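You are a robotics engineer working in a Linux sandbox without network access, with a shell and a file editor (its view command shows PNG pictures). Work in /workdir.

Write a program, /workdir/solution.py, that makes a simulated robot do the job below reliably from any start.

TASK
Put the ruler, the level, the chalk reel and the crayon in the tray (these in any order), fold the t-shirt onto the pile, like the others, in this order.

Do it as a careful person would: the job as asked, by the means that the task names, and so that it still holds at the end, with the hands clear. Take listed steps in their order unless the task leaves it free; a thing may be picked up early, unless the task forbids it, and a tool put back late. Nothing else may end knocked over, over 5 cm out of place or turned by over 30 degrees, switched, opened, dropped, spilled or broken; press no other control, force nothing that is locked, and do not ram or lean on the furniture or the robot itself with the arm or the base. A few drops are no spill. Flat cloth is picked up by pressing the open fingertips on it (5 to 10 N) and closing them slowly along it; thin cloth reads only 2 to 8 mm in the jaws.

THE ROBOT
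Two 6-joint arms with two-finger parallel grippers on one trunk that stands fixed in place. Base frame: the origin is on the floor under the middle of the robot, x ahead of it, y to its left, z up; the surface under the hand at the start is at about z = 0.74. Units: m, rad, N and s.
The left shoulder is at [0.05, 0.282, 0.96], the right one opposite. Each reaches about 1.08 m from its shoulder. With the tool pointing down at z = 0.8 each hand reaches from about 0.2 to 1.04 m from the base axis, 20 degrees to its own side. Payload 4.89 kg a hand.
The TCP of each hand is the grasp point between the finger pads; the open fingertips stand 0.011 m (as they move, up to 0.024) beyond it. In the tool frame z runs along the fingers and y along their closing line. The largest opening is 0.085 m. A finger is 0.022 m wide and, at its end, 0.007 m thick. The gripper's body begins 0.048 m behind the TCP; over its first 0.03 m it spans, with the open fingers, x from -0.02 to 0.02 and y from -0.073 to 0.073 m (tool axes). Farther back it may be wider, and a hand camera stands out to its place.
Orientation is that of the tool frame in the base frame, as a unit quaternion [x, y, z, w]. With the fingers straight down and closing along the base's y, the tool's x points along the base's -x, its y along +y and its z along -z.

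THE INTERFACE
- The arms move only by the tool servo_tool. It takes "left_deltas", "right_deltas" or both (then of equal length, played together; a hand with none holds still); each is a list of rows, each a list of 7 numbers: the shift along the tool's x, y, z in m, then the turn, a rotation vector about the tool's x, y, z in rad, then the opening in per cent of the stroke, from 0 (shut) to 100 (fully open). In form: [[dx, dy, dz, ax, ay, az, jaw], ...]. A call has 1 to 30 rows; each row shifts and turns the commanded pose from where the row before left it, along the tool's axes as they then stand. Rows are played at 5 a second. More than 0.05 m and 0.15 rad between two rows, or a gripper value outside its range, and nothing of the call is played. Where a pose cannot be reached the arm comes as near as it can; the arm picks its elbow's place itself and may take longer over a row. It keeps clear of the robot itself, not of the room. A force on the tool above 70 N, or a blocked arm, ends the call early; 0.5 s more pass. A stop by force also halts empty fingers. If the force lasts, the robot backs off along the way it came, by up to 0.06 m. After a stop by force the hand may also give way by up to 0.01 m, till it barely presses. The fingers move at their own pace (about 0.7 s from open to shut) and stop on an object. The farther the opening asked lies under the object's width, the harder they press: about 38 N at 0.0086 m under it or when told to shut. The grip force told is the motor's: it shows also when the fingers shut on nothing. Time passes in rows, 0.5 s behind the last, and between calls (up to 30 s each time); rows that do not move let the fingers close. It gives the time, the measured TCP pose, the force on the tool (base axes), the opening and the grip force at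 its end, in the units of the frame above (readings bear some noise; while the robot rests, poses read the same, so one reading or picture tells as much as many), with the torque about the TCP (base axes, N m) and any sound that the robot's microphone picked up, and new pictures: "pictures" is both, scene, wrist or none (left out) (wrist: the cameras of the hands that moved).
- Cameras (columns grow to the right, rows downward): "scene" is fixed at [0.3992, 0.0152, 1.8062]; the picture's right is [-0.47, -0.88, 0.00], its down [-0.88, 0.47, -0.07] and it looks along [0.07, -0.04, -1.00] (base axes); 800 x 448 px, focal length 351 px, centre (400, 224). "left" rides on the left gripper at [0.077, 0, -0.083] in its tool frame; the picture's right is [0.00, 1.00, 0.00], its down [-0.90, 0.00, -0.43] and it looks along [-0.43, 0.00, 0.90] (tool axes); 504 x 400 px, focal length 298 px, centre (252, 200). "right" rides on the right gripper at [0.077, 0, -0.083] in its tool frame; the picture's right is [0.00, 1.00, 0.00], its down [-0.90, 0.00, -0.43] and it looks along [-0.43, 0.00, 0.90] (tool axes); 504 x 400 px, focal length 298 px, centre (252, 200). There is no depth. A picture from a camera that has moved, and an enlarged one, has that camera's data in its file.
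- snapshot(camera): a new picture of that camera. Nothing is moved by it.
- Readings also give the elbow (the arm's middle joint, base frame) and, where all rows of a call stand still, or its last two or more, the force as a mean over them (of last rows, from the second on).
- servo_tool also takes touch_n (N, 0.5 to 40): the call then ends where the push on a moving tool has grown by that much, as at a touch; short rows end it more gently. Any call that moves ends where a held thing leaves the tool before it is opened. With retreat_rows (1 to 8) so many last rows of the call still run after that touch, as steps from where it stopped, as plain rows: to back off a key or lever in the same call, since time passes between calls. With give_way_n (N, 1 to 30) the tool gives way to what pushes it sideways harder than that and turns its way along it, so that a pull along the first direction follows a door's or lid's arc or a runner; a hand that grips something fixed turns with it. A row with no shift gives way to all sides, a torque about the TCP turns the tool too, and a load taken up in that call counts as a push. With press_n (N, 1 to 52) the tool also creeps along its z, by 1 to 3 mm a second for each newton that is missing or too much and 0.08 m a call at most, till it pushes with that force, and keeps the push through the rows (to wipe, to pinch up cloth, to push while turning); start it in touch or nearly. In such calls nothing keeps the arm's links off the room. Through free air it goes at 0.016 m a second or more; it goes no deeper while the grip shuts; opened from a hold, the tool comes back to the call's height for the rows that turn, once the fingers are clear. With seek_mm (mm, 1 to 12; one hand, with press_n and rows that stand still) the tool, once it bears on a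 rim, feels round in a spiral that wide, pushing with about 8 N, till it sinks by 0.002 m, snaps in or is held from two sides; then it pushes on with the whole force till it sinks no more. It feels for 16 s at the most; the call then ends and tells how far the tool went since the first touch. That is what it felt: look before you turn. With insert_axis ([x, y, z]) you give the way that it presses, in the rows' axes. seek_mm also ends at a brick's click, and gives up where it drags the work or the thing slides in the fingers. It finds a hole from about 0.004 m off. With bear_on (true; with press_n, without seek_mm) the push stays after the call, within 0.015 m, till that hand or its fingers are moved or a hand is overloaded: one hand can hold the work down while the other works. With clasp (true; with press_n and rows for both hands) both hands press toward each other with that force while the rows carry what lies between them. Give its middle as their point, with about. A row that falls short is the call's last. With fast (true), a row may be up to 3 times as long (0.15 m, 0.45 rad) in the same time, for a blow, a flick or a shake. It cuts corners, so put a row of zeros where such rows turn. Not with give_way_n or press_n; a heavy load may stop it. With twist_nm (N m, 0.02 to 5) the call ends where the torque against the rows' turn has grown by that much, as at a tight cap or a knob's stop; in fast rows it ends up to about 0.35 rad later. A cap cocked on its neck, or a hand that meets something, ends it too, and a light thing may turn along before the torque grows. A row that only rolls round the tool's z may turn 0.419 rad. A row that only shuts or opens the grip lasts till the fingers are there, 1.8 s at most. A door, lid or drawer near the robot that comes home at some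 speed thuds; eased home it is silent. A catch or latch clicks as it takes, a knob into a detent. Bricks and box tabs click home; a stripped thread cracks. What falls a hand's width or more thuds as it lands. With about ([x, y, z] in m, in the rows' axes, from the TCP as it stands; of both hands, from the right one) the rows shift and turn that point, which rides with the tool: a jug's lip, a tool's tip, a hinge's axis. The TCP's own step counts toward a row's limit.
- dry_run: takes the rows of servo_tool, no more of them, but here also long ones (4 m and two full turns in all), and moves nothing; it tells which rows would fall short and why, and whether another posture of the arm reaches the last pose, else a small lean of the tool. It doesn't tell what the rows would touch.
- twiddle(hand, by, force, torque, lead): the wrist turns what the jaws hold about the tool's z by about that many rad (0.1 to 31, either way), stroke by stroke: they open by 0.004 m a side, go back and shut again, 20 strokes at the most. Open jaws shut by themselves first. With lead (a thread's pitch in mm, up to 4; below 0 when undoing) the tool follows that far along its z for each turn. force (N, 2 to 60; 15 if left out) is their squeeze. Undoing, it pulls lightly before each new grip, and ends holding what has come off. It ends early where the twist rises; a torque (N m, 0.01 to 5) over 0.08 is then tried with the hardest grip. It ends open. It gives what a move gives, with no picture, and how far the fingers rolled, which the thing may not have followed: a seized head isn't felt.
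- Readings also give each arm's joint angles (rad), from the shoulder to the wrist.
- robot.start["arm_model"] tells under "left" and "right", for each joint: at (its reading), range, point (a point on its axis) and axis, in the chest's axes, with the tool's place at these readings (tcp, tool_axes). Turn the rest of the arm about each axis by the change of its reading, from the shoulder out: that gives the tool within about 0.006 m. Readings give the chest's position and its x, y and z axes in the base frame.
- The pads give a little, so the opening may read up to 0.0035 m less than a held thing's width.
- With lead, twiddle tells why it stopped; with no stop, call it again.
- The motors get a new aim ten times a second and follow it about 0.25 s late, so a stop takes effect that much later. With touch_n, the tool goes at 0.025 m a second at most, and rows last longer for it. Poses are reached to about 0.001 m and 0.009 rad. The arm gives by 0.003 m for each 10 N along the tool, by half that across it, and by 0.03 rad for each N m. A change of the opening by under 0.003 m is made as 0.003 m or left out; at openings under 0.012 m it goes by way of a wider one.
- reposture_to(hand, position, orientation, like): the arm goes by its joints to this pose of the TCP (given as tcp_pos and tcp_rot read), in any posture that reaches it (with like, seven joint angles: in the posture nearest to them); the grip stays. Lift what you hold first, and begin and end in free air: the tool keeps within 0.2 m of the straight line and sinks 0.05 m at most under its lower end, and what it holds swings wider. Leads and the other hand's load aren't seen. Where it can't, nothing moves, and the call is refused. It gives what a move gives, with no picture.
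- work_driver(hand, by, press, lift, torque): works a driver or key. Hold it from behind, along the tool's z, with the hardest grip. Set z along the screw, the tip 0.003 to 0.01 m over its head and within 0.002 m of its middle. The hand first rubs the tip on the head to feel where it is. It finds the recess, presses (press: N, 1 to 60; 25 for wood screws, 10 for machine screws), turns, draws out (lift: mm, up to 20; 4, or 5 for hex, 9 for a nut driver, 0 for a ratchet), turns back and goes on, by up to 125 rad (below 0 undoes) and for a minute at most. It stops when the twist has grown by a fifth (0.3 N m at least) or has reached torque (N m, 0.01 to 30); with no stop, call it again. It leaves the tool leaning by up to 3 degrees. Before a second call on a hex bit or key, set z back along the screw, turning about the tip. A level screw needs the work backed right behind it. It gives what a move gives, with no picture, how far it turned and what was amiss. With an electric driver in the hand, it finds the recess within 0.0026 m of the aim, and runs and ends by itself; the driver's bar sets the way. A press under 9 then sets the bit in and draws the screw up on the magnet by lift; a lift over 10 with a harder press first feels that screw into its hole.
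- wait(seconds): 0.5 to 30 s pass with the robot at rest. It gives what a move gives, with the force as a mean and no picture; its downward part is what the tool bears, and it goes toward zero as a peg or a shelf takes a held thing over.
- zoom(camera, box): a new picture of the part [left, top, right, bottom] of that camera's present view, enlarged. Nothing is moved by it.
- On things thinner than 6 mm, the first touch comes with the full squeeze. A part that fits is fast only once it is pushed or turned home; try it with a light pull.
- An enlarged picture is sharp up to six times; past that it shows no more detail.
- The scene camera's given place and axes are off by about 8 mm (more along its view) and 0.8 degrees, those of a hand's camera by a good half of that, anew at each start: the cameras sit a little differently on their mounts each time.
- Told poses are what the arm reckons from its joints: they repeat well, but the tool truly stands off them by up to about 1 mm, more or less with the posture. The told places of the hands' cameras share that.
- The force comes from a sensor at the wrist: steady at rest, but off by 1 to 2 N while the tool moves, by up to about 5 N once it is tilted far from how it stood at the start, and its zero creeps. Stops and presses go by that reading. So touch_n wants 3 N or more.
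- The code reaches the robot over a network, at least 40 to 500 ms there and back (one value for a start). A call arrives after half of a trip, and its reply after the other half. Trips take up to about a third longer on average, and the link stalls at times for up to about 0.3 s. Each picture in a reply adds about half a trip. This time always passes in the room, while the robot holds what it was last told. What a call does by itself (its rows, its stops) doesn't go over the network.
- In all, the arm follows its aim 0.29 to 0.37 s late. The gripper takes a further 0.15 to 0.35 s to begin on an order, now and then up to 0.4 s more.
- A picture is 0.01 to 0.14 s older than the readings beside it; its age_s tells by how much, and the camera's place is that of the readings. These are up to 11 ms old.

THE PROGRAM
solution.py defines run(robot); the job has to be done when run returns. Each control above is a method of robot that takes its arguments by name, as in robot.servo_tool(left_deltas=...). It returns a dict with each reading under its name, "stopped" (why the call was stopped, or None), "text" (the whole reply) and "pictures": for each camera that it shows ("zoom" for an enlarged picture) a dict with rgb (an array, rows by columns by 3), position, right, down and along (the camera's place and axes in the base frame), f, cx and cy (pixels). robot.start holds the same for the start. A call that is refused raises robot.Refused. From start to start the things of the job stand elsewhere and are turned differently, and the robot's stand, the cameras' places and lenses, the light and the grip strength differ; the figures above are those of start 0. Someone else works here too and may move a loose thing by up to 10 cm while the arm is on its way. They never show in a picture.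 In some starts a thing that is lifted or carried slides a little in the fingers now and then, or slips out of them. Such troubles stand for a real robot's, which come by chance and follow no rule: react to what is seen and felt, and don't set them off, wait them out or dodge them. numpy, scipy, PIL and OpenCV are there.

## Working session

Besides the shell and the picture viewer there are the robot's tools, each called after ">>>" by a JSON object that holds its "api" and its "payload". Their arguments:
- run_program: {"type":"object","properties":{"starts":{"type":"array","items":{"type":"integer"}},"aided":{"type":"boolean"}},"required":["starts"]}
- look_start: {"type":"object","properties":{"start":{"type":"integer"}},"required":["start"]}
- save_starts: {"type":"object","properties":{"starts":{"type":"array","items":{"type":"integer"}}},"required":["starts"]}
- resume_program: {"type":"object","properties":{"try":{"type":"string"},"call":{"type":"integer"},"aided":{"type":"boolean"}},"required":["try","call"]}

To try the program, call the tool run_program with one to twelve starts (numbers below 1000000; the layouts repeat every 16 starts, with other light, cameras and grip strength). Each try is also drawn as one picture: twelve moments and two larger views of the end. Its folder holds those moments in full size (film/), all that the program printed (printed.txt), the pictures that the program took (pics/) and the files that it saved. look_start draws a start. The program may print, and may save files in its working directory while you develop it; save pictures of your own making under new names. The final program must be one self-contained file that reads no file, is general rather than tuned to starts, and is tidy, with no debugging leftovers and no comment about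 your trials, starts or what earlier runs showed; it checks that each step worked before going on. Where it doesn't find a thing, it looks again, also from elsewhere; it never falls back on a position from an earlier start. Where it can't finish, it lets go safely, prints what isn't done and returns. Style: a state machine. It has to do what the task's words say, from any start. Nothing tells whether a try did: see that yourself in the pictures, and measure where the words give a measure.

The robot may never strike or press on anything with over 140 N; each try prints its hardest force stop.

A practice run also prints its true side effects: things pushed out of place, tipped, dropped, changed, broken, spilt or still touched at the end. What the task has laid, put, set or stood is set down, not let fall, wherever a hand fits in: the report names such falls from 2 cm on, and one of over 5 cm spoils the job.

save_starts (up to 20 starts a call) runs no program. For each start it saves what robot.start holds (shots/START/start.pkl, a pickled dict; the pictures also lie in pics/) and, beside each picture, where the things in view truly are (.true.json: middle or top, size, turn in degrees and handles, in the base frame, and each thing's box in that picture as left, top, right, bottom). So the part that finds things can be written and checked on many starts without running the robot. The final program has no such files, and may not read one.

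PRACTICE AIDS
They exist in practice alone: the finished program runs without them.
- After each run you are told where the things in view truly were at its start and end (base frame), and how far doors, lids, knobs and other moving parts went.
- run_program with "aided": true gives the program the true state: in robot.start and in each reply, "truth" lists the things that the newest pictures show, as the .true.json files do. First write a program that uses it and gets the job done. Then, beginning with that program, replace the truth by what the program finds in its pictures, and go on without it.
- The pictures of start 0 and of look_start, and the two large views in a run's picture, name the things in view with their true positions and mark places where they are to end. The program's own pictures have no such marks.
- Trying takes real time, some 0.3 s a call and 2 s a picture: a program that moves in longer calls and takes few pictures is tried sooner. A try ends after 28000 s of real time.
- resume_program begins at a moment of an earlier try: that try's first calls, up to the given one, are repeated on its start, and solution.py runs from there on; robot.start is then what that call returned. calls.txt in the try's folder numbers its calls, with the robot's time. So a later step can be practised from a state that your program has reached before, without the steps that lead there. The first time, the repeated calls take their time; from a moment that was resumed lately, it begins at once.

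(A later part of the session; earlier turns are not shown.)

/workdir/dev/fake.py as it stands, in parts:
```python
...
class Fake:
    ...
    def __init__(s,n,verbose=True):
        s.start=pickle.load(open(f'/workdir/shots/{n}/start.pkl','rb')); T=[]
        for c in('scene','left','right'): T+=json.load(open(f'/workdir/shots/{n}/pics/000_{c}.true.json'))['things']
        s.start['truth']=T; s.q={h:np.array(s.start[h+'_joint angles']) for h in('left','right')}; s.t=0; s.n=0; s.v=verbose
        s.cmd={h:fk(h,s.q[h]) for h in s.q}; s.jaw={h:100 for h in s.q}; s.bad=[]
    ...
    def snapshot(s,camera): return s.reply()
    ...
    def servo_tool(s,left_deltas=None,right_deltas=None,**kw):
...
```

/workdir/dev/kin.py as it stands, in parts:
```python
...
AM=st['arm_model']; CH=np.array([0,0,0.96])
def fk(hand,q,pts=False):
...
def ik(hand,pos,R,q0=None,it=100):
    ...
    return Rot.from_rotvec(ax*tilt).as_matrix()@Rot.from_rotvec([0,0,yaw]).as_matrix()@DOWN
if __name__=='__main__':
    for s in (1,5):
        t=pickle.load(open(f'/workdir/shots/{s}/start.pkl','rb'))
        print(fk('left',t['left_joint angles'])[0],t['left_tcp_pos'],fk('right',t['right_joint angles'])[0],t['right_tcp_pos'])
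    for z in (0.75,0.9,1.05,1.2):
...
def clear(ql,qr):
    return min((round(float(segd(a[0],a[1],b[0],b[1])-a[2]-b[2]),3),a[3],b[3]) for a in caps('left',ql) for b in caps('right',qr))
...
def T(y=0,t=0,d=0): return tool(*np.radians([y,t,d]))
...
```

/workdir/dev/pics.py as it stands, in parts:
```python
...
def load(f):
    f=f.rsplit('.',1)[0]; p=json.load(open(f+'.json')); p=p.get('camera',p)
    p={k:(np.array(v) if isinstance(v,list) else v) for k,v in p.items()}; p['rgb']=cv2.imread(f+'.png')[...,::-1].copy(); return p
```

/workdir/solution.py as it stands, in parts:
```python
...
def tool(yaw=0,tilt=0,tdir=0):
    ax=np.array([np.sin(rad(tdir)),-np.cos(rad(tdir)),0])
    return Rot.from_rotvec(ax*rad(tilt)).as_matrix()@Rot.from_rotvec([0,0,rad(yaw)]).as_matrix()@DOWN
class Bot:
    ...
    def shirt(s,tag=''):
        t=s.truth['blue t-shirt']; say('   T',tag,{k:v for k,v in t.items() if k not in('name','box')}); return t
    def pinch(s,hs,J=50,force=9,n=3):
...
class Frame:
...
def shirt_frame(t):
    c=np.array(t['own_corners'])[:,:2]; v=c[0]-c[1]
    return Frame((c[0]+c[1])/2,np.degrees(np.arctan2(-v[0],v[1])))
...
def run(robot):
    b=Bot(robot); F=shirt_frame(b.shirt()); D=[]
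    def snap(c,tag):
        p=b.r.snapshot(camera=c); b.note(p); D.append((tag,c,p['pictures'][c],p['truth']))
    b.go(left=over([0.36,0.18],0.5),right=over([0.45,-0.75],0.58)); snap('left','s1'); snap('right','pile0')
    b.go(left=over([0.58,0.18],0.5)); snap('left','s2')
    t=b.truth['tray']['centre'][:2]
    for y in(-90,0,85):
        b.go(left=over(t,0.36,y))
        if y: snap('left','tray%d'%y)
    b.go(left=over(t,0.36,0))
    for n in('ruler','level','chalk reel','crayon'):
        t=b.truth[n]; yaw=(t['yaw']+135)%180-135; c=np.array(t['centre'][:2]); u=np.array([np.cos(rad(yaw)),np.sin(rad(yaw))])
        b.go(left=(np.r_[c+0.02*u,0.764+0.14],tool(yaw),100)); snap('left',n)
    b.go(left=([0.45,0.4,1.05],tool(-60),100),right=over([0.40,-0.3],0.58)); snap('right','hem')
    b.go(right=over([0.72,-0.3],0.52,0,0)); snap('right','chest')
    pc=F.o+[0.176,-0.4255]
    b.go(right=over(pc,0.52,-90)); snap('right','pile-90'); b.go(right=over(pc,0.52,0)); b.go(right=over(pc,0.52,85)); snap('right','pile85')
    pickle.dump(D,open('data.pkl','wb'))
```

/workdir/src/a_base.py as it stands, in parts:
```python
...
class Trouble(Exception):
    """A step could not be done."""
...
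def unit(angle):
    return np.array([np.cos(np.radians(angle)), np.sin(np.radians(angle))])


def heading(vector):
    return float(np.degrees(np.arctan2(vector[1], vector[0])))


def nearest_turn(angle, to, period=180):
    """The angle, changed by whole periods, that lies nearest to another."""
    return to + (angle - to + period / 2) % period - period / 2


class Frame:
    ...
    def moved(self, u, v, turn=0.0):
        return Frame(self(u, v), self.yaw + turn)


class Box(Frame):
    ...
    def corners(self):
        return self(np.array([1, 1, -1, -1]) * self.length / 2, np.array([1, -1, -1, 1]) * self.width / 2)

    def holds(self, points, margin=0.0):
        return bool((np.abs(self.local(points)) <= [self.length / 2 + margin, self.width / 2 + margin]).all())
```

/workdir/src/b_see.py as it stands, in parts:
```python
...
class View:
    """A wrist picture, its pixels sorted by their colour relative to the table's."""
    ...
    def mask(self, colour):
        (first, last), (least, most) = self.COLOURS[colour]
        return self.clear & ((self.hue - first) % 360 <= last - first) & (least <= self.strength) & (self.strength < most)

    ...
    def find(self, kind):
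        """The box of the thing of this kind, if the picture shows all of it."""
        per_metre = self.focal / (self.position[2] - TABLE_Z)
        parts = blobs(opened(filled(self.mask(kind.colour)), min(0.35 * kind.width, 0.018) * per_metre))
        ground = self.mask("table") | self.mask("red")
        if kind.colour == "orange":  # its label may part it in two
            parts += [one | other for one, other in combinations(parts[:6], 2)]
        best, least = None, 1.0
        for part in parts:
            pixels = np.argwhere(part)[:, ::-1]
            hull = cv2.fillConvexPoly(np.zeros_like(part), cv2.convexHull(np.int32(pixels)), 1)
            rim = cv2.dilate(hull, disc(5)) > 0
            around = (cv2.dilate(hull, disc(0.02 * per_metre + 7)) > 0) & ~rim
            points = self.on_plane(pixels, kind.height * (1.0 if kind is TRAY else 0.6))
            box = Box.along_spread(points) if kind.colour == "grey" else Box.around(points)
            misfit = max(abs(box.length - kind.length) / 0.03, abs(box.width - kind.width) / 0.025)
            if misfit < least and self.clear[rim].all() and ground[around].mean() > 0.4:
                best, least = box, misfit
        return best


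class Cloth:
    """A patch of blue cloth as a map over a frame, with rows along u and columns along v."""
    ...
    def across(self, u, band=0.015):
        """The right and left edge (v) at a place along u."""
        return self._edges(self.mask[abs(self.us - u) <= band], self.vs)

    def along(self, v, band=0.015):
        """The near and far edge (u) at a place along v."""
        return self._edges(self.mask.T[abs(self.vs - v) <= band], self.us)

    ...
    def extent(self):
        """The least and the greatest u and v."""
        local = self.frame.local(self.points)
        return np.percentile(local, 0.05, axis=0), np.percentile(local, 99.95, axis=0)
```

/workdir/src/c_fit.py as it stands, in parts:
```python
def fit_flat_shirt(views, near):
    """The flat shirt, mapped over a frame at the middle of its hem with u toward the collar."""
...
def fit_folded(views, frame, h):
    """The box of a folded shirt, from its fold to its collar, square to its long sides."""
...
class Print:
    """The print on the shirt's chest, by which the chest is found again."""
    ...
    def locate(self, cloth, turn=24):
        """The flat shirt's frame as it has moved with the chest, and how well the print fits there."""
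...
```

View /workdir/v/m.png

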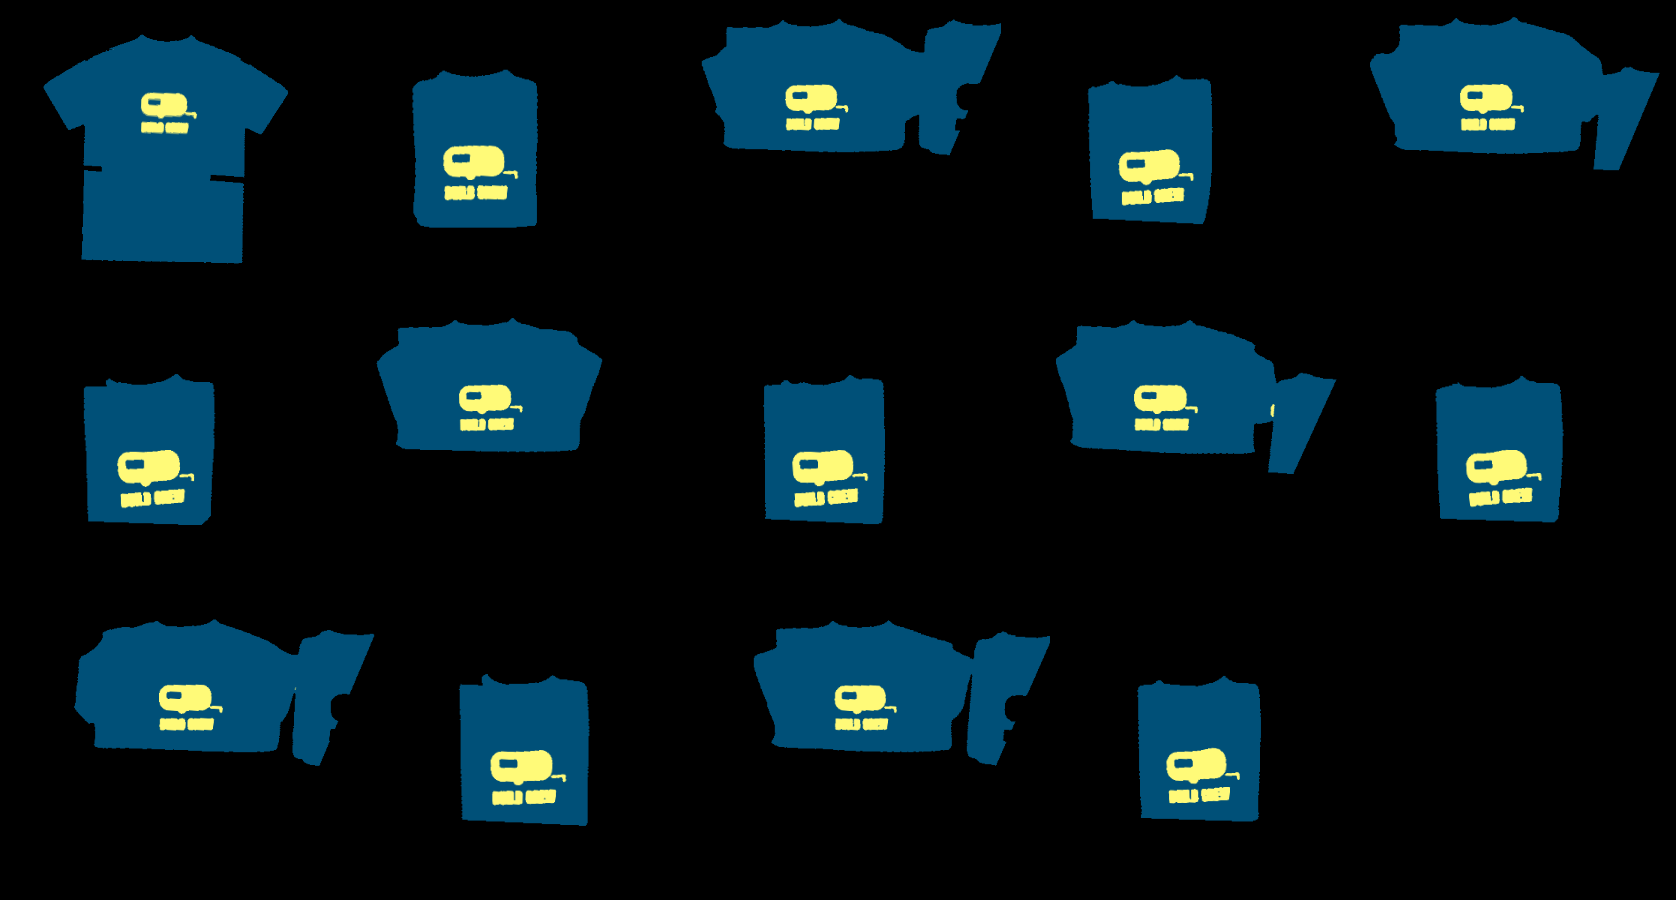

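```bash
cd /workdir; cat > src/d_arms.py <<'E'
# ------------------------------------------------------------------ motion

# The place of the shut fingertips, the tool's turn about the vertical, the opening in per cent,
# the way and angle by which the fingers point off the vertical, and how far (0 to 1) a lean that
# the reach calls for may tilt the fingers' closing line.
Pose = namedtuple("Pose", "xy h yaw jaw lean free", defaults=(100.0, (0.0, 0.0), 1.0))
TIP = 0.024


def orientation(yaw, lean):
    tilt = Rotation.from_rotvec(np.radians([lean[1], -lean[0], 0.0]))
    return (tilt * Rotation.from_euler("z", yaw, degrees=True)).as_matrix() @ np.diag([-1.0, 1.0, -1.0])


def tcp_of(hand, pose):
    """The TCP's place and axes for a pose, leaning out when it is far and in when it is close."""
    away = np.asarray(pose.xy) - ARM_AXIS[hand]
    distance = np.linalg.norm(away)
    radial, lean = away / distance, np.array(pose.lean, float)
    least = (distance - 0.895 + 0.42 * max(0.0, pose.h - 0.09)) / 0.0043
    most = (distance - 0.305 + 0.25 * min(pose.h, 0.15)) / 0.0048
    missing = np.clip(lean @ radial, least, max(least, most)) - lean @ radial
    square = unit(pose.yaw) * np.sign(unit(pose.yaw) @ radial)
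    way = pose.free * radial + (1 - pose.free) * square
    lean += way * np.clip(missing / max(0.45, way @ radial), -35, 50)
    axes = orientation(pose.yaw, lean)
    return np.r_[pose.xy, TABLE_Z + pose.h] - TIP * axes[:, 2], axes


def turn_between(axes, other):
    return Rotation.from_matrix(axes.T @ other).as_rotvec()


class Arms:
    """Moves the hands through poses and takes their pictures."""

    def __init__(self, robot):
        self.robot, self.reading = robot, robot.start
        self.aim = {hand: Pose((0, 0), 0, 0) for hand in ARM_AXIS}
        self.table_tint = {hand: (0.22, -0.22) for hand in ARM_AXIS}
        self.camera_error = {hand: np.zeros(2) for hand in ARM_AXIS}

    def tcp(self, hand):
        return np.array(self.reading[hand + "_tcp_pos"]), Rotation.from_quat(self.reading[hand + "_tcp_rot"]).as_matrix()

    def pose(self, hand):
        place, axes = self.tcp(hand)
        tip, way = place + TIP * axes[:, 2], axes[:, 2]
        lean = unit(heading(way)) * np.degrees(np.arccos(np.clip(-way[2], -1, 1)))
        yaw = heading((axes @ orientation(0, lean).T @ orientation(0, lean) @ orientation(0, (0, 0)))[:, 0]) if False else \
            heading(-(orientation(0, (0, 0)) @ orientation(0, lean).T @ axes)[:, 0])
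        return self.aim[hand]._replace(xy=tip[:2], h=tip[2] - TABLE_Z, lean=lean,
                                       yaw=nearest_turn(yaw, self.aim[hand].yaw, 360))

    def opening(self, hand):
        return self.reading[hand + "_opening"]

    def servo(self, rows, **options):
        self.reading = self.robot.servo_tool(**{hand + "_deltas": rows[hand] for hand in rows}, **options)
        log_call(self, rows, options)  #dev

    def grip(self, hands, *openings, **options):
        self.servo({hand: [[0, 0, 0, 0, 0, 0, float(jaw)] for jaw in openings] for hand in hands}, **options)
        for hand in hands:
            self.aim[hand] = self.aim[hand]._replace(jaw=openings[-1])

    def go(self, ways, step=0.045, **options):
        """Take each hand through its list of poses.  Returns why the move was stopped, if it was."""
        path, at, stalls = self.path(ways, step), 0, 0
        for hand in ways:
            self.aim[hand] = ways[hand][-1]
        while True:
            part = path[at:at + 30]
            self.servo({hand: self.rows(hand, [point[hand] for point in part]) for hand in ways}, **options)
            if self.reading["stopped"]:
                return self.reading["stopped"]
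            misses = [max(self.miss(hand, *point[hand][:2]) for hand in ways) for point in part]
            if misses[-1] < 0.012:
                at += len(part)
                if at == len(path):
                    return None
            else:
                at, stalls = min(at + int(np.argmin(misses)) + 1, len(path) - 1), stalls + 1
                if stalls > 4:
                    raise Trouble("an arm cannot reach its place")

    def path(self, ways, step):
        """Points (place, axes, opening) for the hands, one row apart."""
        path, last = [], {hand: self.pose(hand) for hand in ways}
        for poses in zip(*ways.values()):
            legs = [(hand, last[hand], pose) for hand, pose in zip(ways, poses)]
            count = 1
            for hand, start, end in legs:
                (place, axes), (goal, goal_axes) = tcp_of(hand, start), tcp_of(hand, end._replace(yaw=start.yaw))
                turn = np.hypot(np.radians(end.yaw - start.yaw), np.linalg.norm(turn_between(axes, goal_axes)))
                count = max(count, int(np.ceil(max(np.linalg.norm(goal - place) / step, turn / 0.125))))
            for share in np.arange(1, count + 1) / count:
                path.append({hand: (*tcp_of(hand, Pose(*((1 - share) * np.asarray(a) + share * np.asarray(b)
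                                                         for a, b in zip(start, end)))), end.jaw)
                             for hand, start, end in legs})
            last = dict(zip(ways, poses))
        return path

    def rows(self, hand, points):
        (place, axes), rows = self.tcp(hand), []
        for goal, goal_axes, jaw in points:
            shift, turn = axes.T @ (goal - place), turn_between(axes, goal_axes)
            shift, turn = shift / max(1, np.linalg.norm(shift) / 0.0495), turn / max(1, np.linalg.norm(turn) / 0.148)
            rows.append([*map(float, shift), *map(float, turn), float(jaw)])
            place, axes = place + axes @ shift, axes @ Rotation.from_rotvec(turn).as_matrix()
        return rows

    def miss(self, hand, goal, goal_axes):
        place, axes = self.tcp(hand)
        return max(np.linalg.norm(goal - place), 0.1 * np.linalg.norm(turn_between(axes, goal_axes)))

    def move(self, ways, step=0.045):
        """Like go, for moves that nothing should stop."""
        stopped = self.go(ways, step)
        if stopped:
            raise Trouble(f"a move was stopped: {stopped}")

    def rise(self, hands, h):
        self.move({hand: [self.pose(hand)._replace(h=max(h, self.pose(hand).h))] for hand in hands})

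    def view(self, hand):
        picture = self.robot.snapshot(camera=hand)["pictures"][hand]
        error = Frame((0, 0), self.pose(hand).yaw)(*self.camera_error[hand])
        view = View(picture, self.table_tint[hand], -np.r_[error, 0])
        self.table_tint[hand] = view.table_tint
        return view

    def look(self, hand, xy, height, yaw=0.0, also=None):
        """A picture from straight above a place, which then shows clear of the fingers."""
        lean = -12.5 * unit(yaw)
        axes = orientation(yaw, lean)
        tip = np.r_[xy, height] - axes @ (CAMERA_ON_TOOL - [0, 0, TIP])
        self.move({hand: [Pose(tip[:2], tip[2], yaw, 100, lean)], **(also or {})})
        return self.view(hand)

    def calibrate(self, hand, xy, height, measure):
        """Measure a box from two opposite sides, which shows how the camera sits off its place."""
        first, second = (measure(self.look(hand, xy, height, yaw)) for yaw in (85, -95))
        if first is None or second is None:
            return None
        error = Frame((0, 0), 85).local(first.origin - second.origin) / 2
        if np.linalg.norm(error) > 0.02:
            return None
        self.camera_error[hand] += error
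        return Box((first.origin + second.origin) / 2, (first.yaw + nearest_turn(second.yaw, first.yaw)) / 2,
                   (first.length + second.length) / 2, (first.width + second.width) / 2)


E
python3 - <<'E'
p='/workdir/src/d_arms.py'; s=open(p).read()
s=s.replace("""        yaw = heading((axes @ orientation(0, lean).T @ orientation(0, lean) @ orientation(0, (0, 0)))[:, 0]) if False else \\
            heading(-(orientation(0, (0, 0)) @ orientation(0, lean).T @ axes)[:, 0])
""","""        yaw = heading(-(orientation(0, -lean) @ orientation(0, (0, 0)) @ axes)[:, 0])
""")
open(p,'w').write(s)
p='/workdir/src/b_see.py'; s=open(p).read()
s=s.replace('''self.mask("table") | self.mask("red")''','''self.mask("table") | self.mask("red") | self.mask("blue")''')
open(p,'w').write(s)
E
cat > src/e_tools.py <<'E'
# --------------------------------------------------------------------- job

class ToolStates:
    """The states that put the tools in the tray, with the left hand."""

    LOOKOUTS = [(0.44, 0.17), (0.62, 0.17), (0.42, 0.40), (0.42, -0.08), (0.62, 0.40), (0.62, -0.08), (0.80, 0.15)]
    GRIP_H, CARRY_H, FLOOR = 0.004, 0.06, 0.004
    MOST_TRIES = 5

    def __init__(self, arms):
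        self.arms = arms
        self.tray, self.places, self.stowed = None, {}, []
        self.tries = dict.fromkeys(TOOLS, 0)
        self.name = self.held = None

    def note(self, view):
        """Keep the places of the tools in this picture, and return their names."""
        found = {name: view.find(kind) for name, kind in TOOLS.items()}
        found = {name: box for name, box in found.items() if box}
        self.places.update(found)
        return set(found)

    def search(self, kind, first=()):
        """Look from one place after another until a thing of this kind is seen."""
        for xy in [*first, *self.LOOKOUTS]:
            view = self.arms.look(LEFT, xy, 0.52)
            self.note(view)
            box = view.find(kind)
            if box:
                return box
        return None

    def find_tray(self):
        self.arms.move({RIGHT: [Pose((0.48, -0.52), 0.34, 0)]})
        for _ in range(3):
            rough = self.search(TRAY)
            self.tray = rough and self.arms.calibrate(LEFT, rough.origin, 0.42, lambda view: view.find(TRAY))
            if self.tray:
                log("tray", self.tray, self.arms.camera_error[LEFT])  #dev
                return self.choose_tool
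        raise Trouble("the tray is not to be seen")

    def choose_tool(self):
        waiting = [name for name in TOOLS if name not in self.stowed]
        if not waiting:
            return None
        self.name = waiting[0]
        self.tries[self.name] += 1
        if self.tries[self.name] > self.MOST_TRIES:
            raise Trouble(f"the {self.name} could not be put in the tray")
        if self.name not in self.places and not self.search(TOOLS[self.name], [self.arms.pose(LEFT).xy]):
            return self.choose_tool
        return self.take_tool

    def take_tool(self):
        arms, kind, box = self.arms, TOOLS[self.name], self.places.pop(self.name)
        for _ in range(3):
            yaw = nearest_turn(box.yaw, -40)
            arms.move({LEFT: [Pose(box.origin + 0.02 * unit(yaw), 0.15, yaw)]})
            last, box = box, arms.view(LEFT).find(kind)
            if box is None:
                return self.choose_tool
            if np.linalg.norm(box.origin - last.origin) < 0.02 and abs(nearest_turn(box.yaw - last.yaw, 0)) < 12:
                break
        log(self.name, box)  #dev
        grip = Pose(box.origin, self.GRIP_H, nearest_turn(box.yaw, yaw), 100 * (box.width + 0.016) / STROKE, free=0.5)
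        grip = grip._replace(jaw=min(grip.jaw, 100))
        arms.move({LEFT: [grip._replace(h=0.08), grip._replace(h=0.045)]})
        if arms.go({LEFT: [grip]}, touch_n=5) and arms.pose(LEFT).h > self.GRIP_H + 0.006:
            arms.rise([LEFT], 0.12)
            return self.choose_tool
        arms.grip([LEFT], 0)
        if not -0.012 < arms.opening(LEFT) - kind.width < 0.008:
            return self.drop_try
        self.held = arms.pose(LEFT)
        return self.stow_tool

    def drop_try(self):
        """Open the hand where it is, and start over with this tool."""
        self.arms.grip([LEFT], min(100, 100 * (self.arms.opening(LEFT) + 0.016) / STROKE))
        self.arms.rise([LEFT], 0.15)
        self.held = None
        return self.check_tray

    def slot(self):
        """The tool's place in the tray.  The tools lie side by side, with room for a finger between
        them; the two widest are staggered instead."""
        edge = 0.022 - TRAY.length / 2
        for (name, kind), gap, stagger in zip(TOOLS.items(), (0.006, 0.014, 0.014, 0), (0.026, -0.02, 0, 0)):
            if name == self.name:
                return self.tray.moved(edge + kind.width / 2, stagger, 90)
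            edge += kind.width + gap

    def stow_tool(self):
        arms, slot, held = self.arms, self.slot(), self.held
        yaw = nearest_turn(slot.yaw, np.clip(held.yaw, -60, -20))
        lean = Frame((0, 0), yaw - held.yaw)(*held.lean)
        above = Pose(slot.origin, held.h + self.CARRY_H, yaw, 0, lean)
        if arms.go({LEFT: [held._replace(h=above.h), above]}, 0.035):
            return self.drop_try if arms.opening(LEFT) < 0.004 else self.stow_tool_again
        lowest = None
        for shift in [(0, 0), (0, 0.006), (0, -0.006), (0.014, 0), (-0.014, 0), None]:
            if arms.opening(LEFT) < 0.004:
                return self.drop_try
            place = above._replace(xy=slot(*(shift or lowest[1])))
            if shift != (0, 0):
                arms.go({LEFT: [arms.pose(LEFT)._replace(h=above.h), place]})
            arms.go({LEFT: [place._replace(h=held.h - 0.004)]}, 0.005, touch_n=4)
            height = arms.pose(LEFT).h - held.h - self.FLOOR
            log("set down", self.name, shift, round(height, 4))  #dev
            lowest = min(lowest or (height, shift), (height, shift or (0, 0)))
            if height < 0.011:
                break
        if arms.opening(LEFT) >= 0.004:
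            self.stowed.append(self.name)
        arms.grip([LEFT], 100 * (arms.opening(LEFT) + 0.0095) / STROKE)
        arms.rise([LEFT], 0.12)
        self.held = None
        return self.check_tray

    def stow_tool_again(self):
        self.tries[self.name] += 1
        if self.tries[self.name] > self.MOST_TRIES:
            raise Trouble(f"the {self.name} could not be carried to the tray")
        self.held = self.held._replace(xy=self.arms.pose(LEFT).xy)
        return self.stow_tool

    def check_tray(self):
        """See where the tray now stands, and that what was put in it lies there."""
        view = self.arms.look(LEFT, self.tray.origin, 0.42)
        seen = self.note(view)
        tray = view.find(TRAY) or self.search(TRAY, [self.tray.origin])
        if tray is None:
            raise Trouble("the tray is not to be seen")
        self.tray = Box(tray.origin, nearest_turn(tray.yaw, self.tray.yaw), tray.length, tray.width)
        for name in list(self.stowed):
            log("  check", name, name in seen and self.tray.local(self.places[name].origin).round(3))  #dev
            if name not in seen:
                self.places.pop(name, None)
                self.search(TOOLS[name], [self.tray.origin - (0.1, 0)])
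            box = self.places.get(name)
            if box and not self.tray.holds(box(np.array([-0.5, 0.5]) * TOOLS[name].length, 0), -0.002):
                self.stowed.remove(name)
        return self.choose_tool


E
cat > src/f_shirt.py <<'E'
class ShirtStates:
    """The states that fold the shirt and lay it on the pile.

    The shirt is folded in half, then both sides are folded under in one hold.  Cloth stays smooth
    only between two hands, and the left arm cannot reach the pile, so the pile is slid up to the
    folded shirt, and slid back with the shirt on it.
    """

    LEFT_REST = Pose((0.42, 0.42), 0.30, -90)
    PILE_H = 0.04
    SHRINK = 0.022      # by which the folded shirt gets shorter as its sides are folded
    EDGE = 0.014        # how far inside its edge the folded shirt is pinched
    SPARE = 0.012
    NEAR = 0.022
    FAR = 0.29
    CROSS_H = 0.08
    EDGE_JAW = 50
    EDGE_N = 10
    GAP = 0.035         # between the folded shirt and the pile, for a finger
    FARTHEST = 1.04     # that the left fingertips are taken from their arm's axis

    def __init__(self, arms, tray):
        self.arms, self.tray = arms, tray
        self.shirt = self.print = self.pile = self.home = self.packet = None

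    def look(self, xy, height=0.56, yaw=0.0):
        return self.arms.look(RIGHT, xy, height, yaw, {LEFT: [self.LEFT_REST]})

    def pinch(self, poses, jaw, force, least):
        """Pinch up the cloth at a pose for each hand.  Returns whether it is thick enough in all."""
        arms = self.arms
        arms.move({hand: [pose._replace(h=pose.h + 0.08, jaw=jaw), pose._replace(jaw=jaw)] for hand, pose in poses.items()})
        arms.grip(poses, *[jaw] * 5, press_n=force)
        arms.grip(poses, *np.linspace(jaw, 16, 4)[1:], 0, 0, press_n=force)
        return all(arms.opening(hand) >= least for hand in poses)

    def let_go(self, hands):
        self.arms.grip(hands, 28)
        self.arms.move({hand: [self.arms.pose(hand)._replace(h=self.arms.pose(hand).h + 0.08)] for hand in hands}, 0.03)

    def carry(self, lines, step):
        """Move both hands through pairs of poses."""
        self.arms.move({hand: [line[hand] for line in lines] for hand in lines[0]}, step)

    def find_shirt(self):
        views = [self.look((0.42, -0.3), 0.6), self.look((0.70, -0.3), 0.52)]
        for _ in range(3):
            shirt = fit_flat_shirt(views, (0.65, -0.3))
            log("shirt", shirt.frame, shirt.whole, np.round(shirt.extent(), 3))  #dev
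            if shirt.whole:
                break
            views += [self.look(shirt.frame(u, 0), 0.55) for u in ((-0.2, 0.1) if len(views) == 2 else (-0.05,))]
        self.shirt, self.print = shirt, Print(shirt)
        return self.find_pile

    def find_pile(self):
        def measure(view):
            box, cloth = fit_folded([view], Frame(guess, 0), 0.025)
            return box if cloth.whole and 0.2 < box.width < 0.36 else None

        guess = self.shirt.frame(-0.19, -0.43)
        for _ in range(3):
            guess = fit_folded([self.look(guess, 0.62)], Frame(guess, 0), 0.025)[0].origin
            self.pile = self.home = self.arms.calibrate(RIGHT, guess, 0.55, measure)
            if self.pile:
                log("pile", self.pile, self.arms.camera_error[RIGHT])  #dev
                return self.fold_in_half
        raise Trouble("the pile is not to be seen")

    def fold_in_half(self):
        """Lift the shirt by a line across its middle and lay it down with its lower half beneath."""
        shirt, frame = self.shirt, self.shirt.frame
        hem, collar = shirt.along(0, 0.15)[0], shirt.extent()[1][0]
        fold = collar - self.pile.length - self.SHRINK
        half = np.diff(shirt.across(fold - 0.04))[0] / 2 - 0.021
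        self.lower_half = fold - hem

        def line(u, h, spread=0.005, free=1):
            return {hand: Pose(frame(u, side * (half + spread)), h, frame.yaw - 90 * side, 0, free=free)
                    for hand, side in ((LEFT, 1), (RIGHT, -1))}

        for force in (7, 10, 12):
            if self.pinch(line(fold, 0.004, 0, 0), 40, force, 0.002):
                break
            self.let_go([LEFT, RIGHT])
        else:
            raise Trouble("the shirt could not be pinched up")
        end = max(hem, frame.local((0.33, frame.origin[1]))[0])
        self.carry([line(fold + 0.01, 0.05), line(end + 0.40, 0.345)], 0.04)
        self.carry([line(end + 0.32, 0.27), line(end + 0.06, 0.03), line(end, 0.01)], 0.03)
        self.let_go([LEFT, RIGHT])
        self.folded_at = frame.moved(end, 0)
        return self.fold_sides

    def side_line(self, frame, v, h, near, far, free=1):
        """Poses on a line from a folded shirt's fold toward its collar."""
        return {LEFT: Pose(frame(far, v), h, frame.yaw - 180, 0, free=free),
                RIGHT: Pose(frame(near, v), h, frame.yaw, 0, free=free)}

    def working_place(self, width):
        """The frame at the middle of the fold where the shirt is laid: in line with the pile, so
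        far left that both hands reach over the pile beside it, as far as the tray leaves room."""
        pile = self.pile.moved(-self.pile.length / 2, 0)
        axis = pile.local(ARM_AXIS[LEFT])
        reached = axis[1] - np.sqrt(self.FARTHEST ** 2 - (self.FAR - axis[0]) ** 2)
        wanted = max(reached, -self.pile.width / 2) + self.pile.width + self.GAP + width
        room = pile.local(self.tray.corners())[:, 1].min() - 0.025
        return pile.moved(0, min(wanted, room) - width / 2)

    def fold_sides(self):
        """Lift the shirt by the line of its left fold, lay its right side down, and the rest back over it."""
        middle = self.folded_at.moved(0.17, 0)
        view = self.look(middle(0.03, 0.02))
        chest, fit = self.print.locate(Cloth([view], middle, 0.008, (0.3, 0.2)))
        if fit < 0.7:
            raise Trouble("the shirt does not lie smooth after its first fold")
        cloth, half = Cloth([view], chest, 0.008, (0.46, 0.3), middle.origin), self.pile.width / 2
        fold = np.median([cloth.along(v)[0] for v in (half - 0.06, half - 0.03, half)])
        log("half", chest, round(fit, 2), [np.round(cloth.along(v) - fold, 3) for v in (-half, 0, half, 0.22)])  #dev
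        start, near, far = chest.moved(fold, 0), self.NEAR, self.lower_half - 0.038
        for shorter in (0, 0.015, 0.03):
            if self.pinch(self.side_line(start, half, 0.006, near, far - shorter, 0), 60, 10, 0.0052):
                break
            self.let_go([LEFT, RIGHT])
        else:
            raise Trouble("the half-folded shirt could not be pinched up")
        far -= shorter
        width, hang = self.pile.width + self.SPARE, half + self.shirt.extent()[1][1]
        place = self.working_place(width)
        log("place", place, self.pile.local(place.origin).round(3))  #dev

        def line(v, h, frame=place):
            return self.side_line(frame, v, h, near - 0.001, far + 0.001)

        tip = -width / 2 + hang - width
        self.carry([line(half, 0.05, start), line(tip + 0.03, hang + 0.01)], 0.04)
        self.carry([line(tip, hang - 0.025), line(-width / 2, width - 0.01), line(0, 0.17), line(width / 2, 0.02)], 0.03)
        self.let_go([LEFT, RIGHT])
        self.packet = Box(place(self.pile.length / 2, 0), place.yaw, self.pile.length, width)
        return self.fetch_pile

    def push_pile(self, shift):
        """Slide the pile sideways with the right hand's open fingers against its edge."""
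        pile, side = self.pile, -np.sign(shift)

        def pose(v, h=-0.008):
            return Pose(pile(0, v + side * (pile.width / 2 + 0.014)), h, pile.yaw - 90, 100, free=0)

        self.arms.move({RIGHT: [pose(side * 0.022, 0.13), pose(side * 0.022), pose(side * 0.005)]})
        self.arms.move({RIGHT: [pose(shift), pose(shift + side * 0.02), pose(shift + side * 0.02, 0.13)]}, 0.025)
        self.pile = Box(pile(0, shift), pile.yaw, pile.length, pile.width)

    def fetch_pile(self):
        view = self.look(self.packet(0.03, 0))
        self.packet, self.cloth = fit_folded([view], self.packet, 0.018)
        chest, fit = self.print.locate(self.cloth)
        log("packet", self.packet, chest, round(fit, 2))  #dev
        shift = self.pile.local(self.cloth.points)[:, 1].min() - self.GAP - self.pile.width / 2
        if shift > 0.015:
            self.push_pile(shift)
        return self.lift_onto_pile

    def lift_onto_pile(self):
        """Draw the folded shirt up onto the pile by its right edge, as far as the left hand reaches."""
        arms, cloth, packet = self.arms, self.cloth, self.packet
        view = self.look(self.pile(0.03, 0))
        pile, _ = fit_folded([view], self.pile, 0.025)
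        log("pile now", pile, self.pile)  #dev
        self.pile = Box(pile.origin, pile.yaw, self.pile.length, self.pile.width)
        fold = cloth.frame.local(packet(-packet.length / 2, 0))[0]
        grips = {hand: cloth.frame(fold + u, cloth.across(fold + u + du)[0] + self.EDGE)
                 for hand, u, du in ((LEFT, self.FAR, 0), (RIGHT, self.NEAR + 0.012, 0.01))}
        yaws = {LEFT: packet.yaw - 180, RIGHT: packet.yaw}
        for force in (self.EDGE_N, 14):
            if self.pinch({hand: Pose(grips[hand], 0.016, yaws[hand], 0, free=0) for hand in grips}, self.EDGE_JAW, force, 0.004):
                break
            self.let_go([LEFT, RIGHT])
        else:
            raise Trouble("the folded shirt could not be pinched up")
        arms.view(LEFT), arms.view(RIGHT)  #dev
        local = {hand: packet.local(grips[hand]) for hand in grips}
        axis = self.pile.local(ARM_AXIS[LEFT])
        reached = axis[1] - np.sqrt(self.FARTHEST ** 2 - (local[LEFT][0] - axis[0]) ** 2)
        self.rest = max(0.0, reached - local[LEFT][1])

        def line(v, h):
            return {hand: Pose(self.pile(*(local[hand] + (0, v))), h, self.pile.yaw + yaws[hand] - packet.yaw, 0) for hand in grips}

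        start = self.pile.local(packet.origin)[1]
        log("rest", round(self.rest, 3), "from", round(start, 3))  #dev
        self.carry([line(start - 0.02, self.CROSS_H), line(max(self.rest + 0.03, start - 0.12), self.CROSS_H)], 0.025)
        arms.view(LEFT), arms.view(RIGHT)  #dev
        self.carry([line(self.rest + 0.02, self.CROSS_H - 0.01), line(self.rest, self.PILE_H + 0.018)], 0.025)
        self.let_go([LEFT, RIGHT])
        self.edge = self.pile.moved(-0.012, np.mean([local[hand][1] for hand in local]) + self.rest)
        return self.finish_drag

    def finish_drag(self):
        self.look(self.pile(0.03, 0))
        if self.rest > 0.012:
            grip = Pose(self.edge(0, 0.004), self.PILE_H + 0.016, self.pile.yaw, 0, free=0)
            self.pinch({RIGHT: grip}, self.EDGE_JAW, self.EDGE_N, 0.004)
            self.arms.move({RIGHT: [grip._replace(xy=self.edge(0, -0.005), h=grip.h + 0.004),
                                    grip._replace(xy=self.edge(0, -self.rest), h=grip.h + 0.004)]}, 0.02)
            self.let_go([RIGHT])
            self.look(self.pile(0.03, 0))
        return self.return_pile

    def return_pile(self):
        shift = self.pile.local(self.home.origin)[1]
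        if abs(shift) > 0.015:
            self.push_pile(shift)
        self.look(self.pile(0.03, 0))
        self.arms.move({RIGHT: [Pose(self.pile(0, 0.26), 0.10, -90, 100, (0, -35))]}); self.arms.view(RIGHT)  #dev
        return None


def run_states(state):
    while state:
        log("==", state.__name__)  #dev
        state = state()


def run(robot):
    arms = Arms(robot)
    tools = ToolStates(arms)
    try:
        run_states(tools.find_tray)
        if not TOOLS_ONLY:  #dev
            run_states(ShirtStates(arms, tools.tray).find_shirt)
    except (Trouble, robot.Refused) as trouble:
        print("Not done:", trouble)
E
cat > dev/devhead.py <<'E'
import os, re, time
T0 = time.time(); NCALL = [0]; TOOLS_ONLY = False
def startno():
    m = re.search(r'start(\d+)', os.getcwd()); return int(m.group(1)) if m else int(os.environ.get('STARTNO', 0))
def fmt(x):
    if isinstance(x, Frame):
        return f"<{x.origin[0]:.3f},{x.origin[1]:.3f} {x.yaw:.1f}d" + (f" {x.length:.3f}x{x.width:.3f}>" if isinstance(x, Box) else ">")
    if isinstance(x, np.ndarray): return str(np.round(x, 4).tolist())
    if isinstance(x, list): return '[' + ' '.join(map(fmt, x)) + ']'
    return str(x)
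def log(*a):
    with open('log.txt', 'a') as f: print(*map(fmt, a), file=f)
def log_call(arms, rows, options):
    r = arms.reading; NCALL[0] += 1
    log(f"   [{NCALL[0]} {time.time()-T0:.0f}s t={r['time']}] n={len(next(iter(rows.values())))}", options or '', r['stopped'] or '',
        *[f"{h[0]}:{np.round(arms.pose(h).xy,3).tolist()} h={arms.pose(h).h:.3f} ln={np.round(arms.pose(h).lean).astype(int).tolist()} F={r[h+'_force']} o={r[h+'_opening']} g={r[h+'_grip_force']}" for h in rows],
        *[l for l in r['text'].split('\n') if 'sound' in l.lower()])
E
cat > dev/build.py <<'E'
import sys,glob
src=''.join(open(f).read() for f in sorted(glob.glob('/workdir/src/*.py')))
if len(sys.argv)>1 and sys.argv[1]=='final':
    src=''.join(l for l in src.splitlines(True) if not l.rstrip().endswith('#dev'))
else:
    src+='\n\n'+open('/workdir/dev/devhead.py').read()+(open(sys.argv[1]).read() if len(sys.argv)>1 else '')
open('/workdir/solution.py','w').write(src)
E
echo "TOOLS_ONLY=True" > dev/v_tools.py; python3 dev/build.py dev/v_tools.py; python3 - <<'E'
exec(open('/workdir/solution.py').read())
class R: start={'left_tcp_pos':[0.5,0.2,1.0]}
for yaw,lean in((30,(10,-20)),(-170,(0,0)),(80,(-12,3))):
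    p,a=tcp_of('left',Pose((0.6,0.2),0.1,yaw,0,lean)); R.start={'left_tcp_pos':p,'left_tcp_rot':Rotation.from_matrix(a).as_quat()}
    print(Arms(R).pose('left'))
E
```

```text
Pose(xy=array([0.6, 0.2]), h=np.float64(0.09999999999999998), yaw=30.0, jaw=100.0, lean=array([ 10., -20.]), free=1.0)
Pose(xy=array([0.6, 0.2]), h=np.float64(0.09999999999999998), yaw=-170.0, jaw=100.0, lean=array([0., 0.]), free=1.0)
Pose(xy=array([0.6, 0.2]), h=np.float64(0.09999999999999998), yaw=80.0, jaw=100.0, lean=array([-12.,   3.]), free=1.0)
```

```bash
cd /workdir; cat > dev/fake2.py <<'E'
import sys, json, pickle, numpy as np, importlib.util, os, cv2
sys.path.insert(0,'/workdir/dev')
from kin import fk,ik,clear,Rot,AM
def rot(a): a=np.radians(a); return np.array([[np.cos(a),-np.sin(a)],[np.sin(a),np.cos(a)]])
SH=np.array([[0,.248],[.43,.248],[.405,.29],[.53,.37],[.64,.22],[.675,.13],[.693,.08],[.678,0]]); SH=np.r_[SH,SH[-2::-1]*[1,-1]]
class Layer:
    def __init__(s,c,yaw,polys,h): s.c=np.array(c[:2],float); s.yaw=yaw; s.polys=polys; s.h=h; s.crop=None
    def loc(s,p): return (p-s.c)@rot(s.yaw)
def rect(l,w,c=(0,0)): return np.array([[1,1],[1,-1],[-1,-1],[-1,1]])*[l/2,w/2]+c
BLUE=(66,105,145); WH=(220,215,205)
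def shirtpolys(du=0): return [(SH+[du,0],BLUE),(rect(.065,.14,(.47+du,.01)),WH),(rect(.02,.03,(.48+du,.04)),BLUE),(rect(.028,.15,(.405+du,0)),WH),(rect(.008,.04,(.45+du,-.08)),WH)]
class Fake:
    class Refused(Exception): pass
    def __init__(s,n,verbose=True):
        s.start=pickle.load(open(f'/workdir/shots/{n}/start.pkl','rb')); T={}
        for c in('scene','left','right'):
            for t in json.load(open(f'/workdir/shots/{n}/pics/000_{c}.true.json'))['things']:
                if 'centre' in t: T[t['name']]=t
        s.q={h:np.array(s.start[h+'_joint angles']) for h in('left','right')}; s.t=0; s.n=0; s.v=verbose
        s.cmd={h:fk(h,s.q[h]) for h in s.q}; s.jaw={h:100 for h in s.q}; s.open={h:0.085 for h in s.q}; s.held={}
        o=np.array(T['blue t-shirt']['own_corners'])[:2,:2].mean(0); s.o=o; L=s.L={}
        L['pile']=Layer(o+[0.174,-0.4255],1,shirtpolys(-0.515),0.025); L['pile'].crop=(-0.178,9,-.14,.14)
        L['shirt']=Layer(o,3,shirtpolys(),0.003); s.stage=0; s.home=L['pile'].c.copy()
        L['tray']=Layer(T['tray']['centre'],T['tray']['yaw'],[(rect(.17,.2),(200,60,50))],0.04)
        for k,col,w in(('ruler',(210,175,50),.024),('level',(45,140,65),.032),('chalk reel',(140,142,146),.052),('crayon',(215,100,35),.016)):
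            L[k]=Layer(T[k]['centre'],T[k]['yaw'],[(rect(T[k]['size'][0],w),col)],0.012); L[k].w=w
    def reply(s):
        r=dict(s.start); r['time']=round(s.t,1); r['stopped']=None; r['text']=''
        for h in s.q:
            p,R=s.cmd[h]; r[h+'_tcp_pos']=list(np.round(p,4)); r[h+'_tcp_rot']=list(Rot.from_matrix(R).as_quat()); r[h+'_joint angles']=list(s.q[h])
            r[h+'_opening']=round(s.open[h],4); r[h+'_grip_force']=30. if s.jaw[h]==0 else 0.
        return r
    def snapshot(s,camera):
        p,R=s.cmd[camera]; pos=p+R@[0.077,0,-0.083]; a=np.arcsin(0.431)
        pic=dict(position=pos,right=R@[0,1,0],down=R@[-np.cos(a),0,-np.sin(a)],along=R@[-np.sin(a),0,np.cos(a)],f=297.6,cx=252.,cy=200.)
        X,Y=np.meshgrid(np.arange(504)+.5-252,np.arange(400)+.5-200); ray=X[...,None]/297.6*pic['right']+Y[...,None]/297.6*pic['down']+pic['along']
        im=np.empty((400,504,3),np.uint8); im[:]=(128,102,82)
        for k,l in s.L.items():
            P=l.loc(pos[:2]+ray[...,:2]*((0.74+l.h-pos[2])/np.minimum(ray[...,2:],-1e-3))); tex=np.zeros((1600,1600,4),np.uint8)
            for poly,col in l.polys: cv2.fillPoly(tex,[np.int32(poly*1000+800)],(*col,255))
            o=cv2.remap(tex,np.float32(P[...,0]*1000+800),np.float32(P[...,1]*1000+800),cv2.INTER_NEAREST); m=o[...,3]>0
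            if l.crop: m&=(P[...,0]>l.crop[0])&(P[...,0]<l.crop[1])&(P[...,1]>l.crop[2])&(P[...,1]<l.crop[3])
            im[m]=o[m][:,:3]
        pic['rgb']=im; r=s.reply(); r['pictures']={camera:pic}; s.t+=0.2; return r
    def wait(s,seconds): s.t+=seconds; return s.reply()
    def tip(s,h): p,R=s.cmd[h]; return p+0.024*R[:,2]
    def yaw(s,h): x=-s.cmd[h][1][:,0]; return np.degrees(np.arctan2(x[1],x[0]))
    def events(s,D,kw,old):
        for h in D:
            t=s.tip(h)
            if s.jaw[h]==0 and old[h]>0:
                s.open[h]=0.0
                if 'press_n' in kw: s.held[h]=('shirt',s.L['shirt'].loc(t[:2])); s.open[h]=0.0035 if s.stage==0 else 0.007
                for k in('ruler','level','chalk reel','crayon'):
                    if np.linalg.norm(s.L[k].c-t[:2])<0.02 and t[2]<0.76: s.held[h]=(k,s.L[k].yaw-s.yaw(h)); s.open[h]=s.L[k].w-0.002
            elif s.jaw[h]>0: s.open[h]=s.jaw[h]*0.00085
        rel=[h for h in D if h in s.held and s.jaw[h]>0]
        if rel and s.held[rel[0]][0]=='shirt':
            l=s.L['shirt']; m=np.array([s.held[h][1] for h in rel]); w=np.array([s.tip(h)[:2] for h in rel])
            if len(rel)==2: l.yaw=np.degrees(np.arctan2(*(w[0]-w[1])[::-1])-np.arctan2(*(m[0]-m[1])[::-1])); l.yaw=(l.yaw+180)%360-180
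            l.c=w.mean(0)-rot(l.yaw)@m.mean(0)
            if s.stage==0: l.crop=(m[0,0],9,-9,9); l.h=0.008
            elif s.stage==1: l.crop=(l.crop[0]+0.012,9,-0.15,m[0,1]); l.h=0.018
            else: l.h=0.055
            s.stage+=1
        for h in rel:
            k,d=s.held.pop(h)
            if k!='shirt': s.L[k].c=s.tip(h)[:2]; s.L[k].yaw=s.yaw(h)+d
        t=s.tip('right'); P=s.L['pile']; u,v=P.loc(t[:2])
        if t[2]<0.745 and abs(u)<0.15 and abs(v)<0.154 and s.jaw['right']==100:
            d=rot(P.yaw)@[0,v-np.sign(v)*0.154]; P.c+=d
            if s.stage>2: s.L['shirt'].c+=d
    def servo_tool(s,left_deltas=None,right_deltas=None,**kw):
        D={h:d for h,d in(('left',left_deltas),('right',right_deltas)) if d}; n=len(next(iter(D.values()))); s.n+=1
        assert n<=30; wc=(9,); we=(0,); lim=(9,); json.dumps(D)
        for i in range(n):
            old=dict(s.jaw)
            for h in D:
                r=np.array(D[h][i]); k=3 if kw.get('fast') else 1; assert np.linalg.norm(r[:3])<=0.05*k and (np.linalg.norm(r[3:6])<=0.15*k or not r[:5].any()) and 0<=r[6]<=100,r
                p,R=s.cmd[h]; p=p+R@r[:3]; R=R@Rot.from_rotvec(r[3:6]).as_matrix(); s.cmd[h]=(p,R); s.jaw[h]=r[6]
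                s.q[h],e=ik(h,p,R,s.q[h],it=20); we=max(we,(round(float(e),3),h,i,np.round(p,2).tolist()))
                rg=np.array(AM[h]['range']); m=np.minimum(s.q[h]-rg[:,0],rg[:,1]-s.q[h]); m[2]=9; m[3]=min(2.83-s.q[h][3],s.q[h][3]-0.2)
                lim=min(lim,(round(float(m.min()),2),h,int(m.argmin()),i,np.round(p,2).tolist()))
            s.events(D,kw,old)
            if i%3==0 or i==n-1: wc=min(wc,clear(s.q['left'],s.q['right'])+(i,))
        s.t+=n*0.2+0.8
        if s.v and (wc[0]<0.11 or we[0]>0.002 or lim[0]<0.07):
            st=[l for l in open('log.txt') if l.startswith('==')][-1].strip()
            print('  !!',st,'call',s.n,wc if wc[0]<0.11 else '', ('err',we) if we[0]>0.002 else '',('lim',lim) if lim[0]<0.07 else '')
        return s.reply()
if __name__=='__main__':
    for n in sys.argv[1:]:
        os.makedirs(f'/tmp/fake/start{n}',exist_ok=True); os.chdir(f'/tmp/fake/start{n}'); open('log.txt','w').close()
        spec=importlib.util.spec_from_file_location('sol','/workdir/solution.py'); m=importlib.util.module_from_spec(spec); spec.loader.exec_module(m)
        print('start',n); f=Fake(int(n)%16); m.run(f); L=f.L
        print('  time',round(f.t),'calls',f.n,'pile off',np.round(L['pile'].c-f.home,3),'shirt',np.round(L['pile'].loc(L['shirt'].c+rot(L['shirt'].yaw)@[0.515,0]),3),[l.strip() for l in open('log.txt') if l.startswith('rest')],flush=True)
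E
python3 dev/build.py; time python3 dev/fake2.py 11; grep -v '^   \[' /tmp/fake/start11/log.txt
```

```text
start 11
Not done: the tray is not to be seen
  time 58 calls 22 pile off [0. 0.] shirt [0.348 0.446] []
== find_tray
real	0m4.195s
user	0m4.034s
sys	0m0.404s
```

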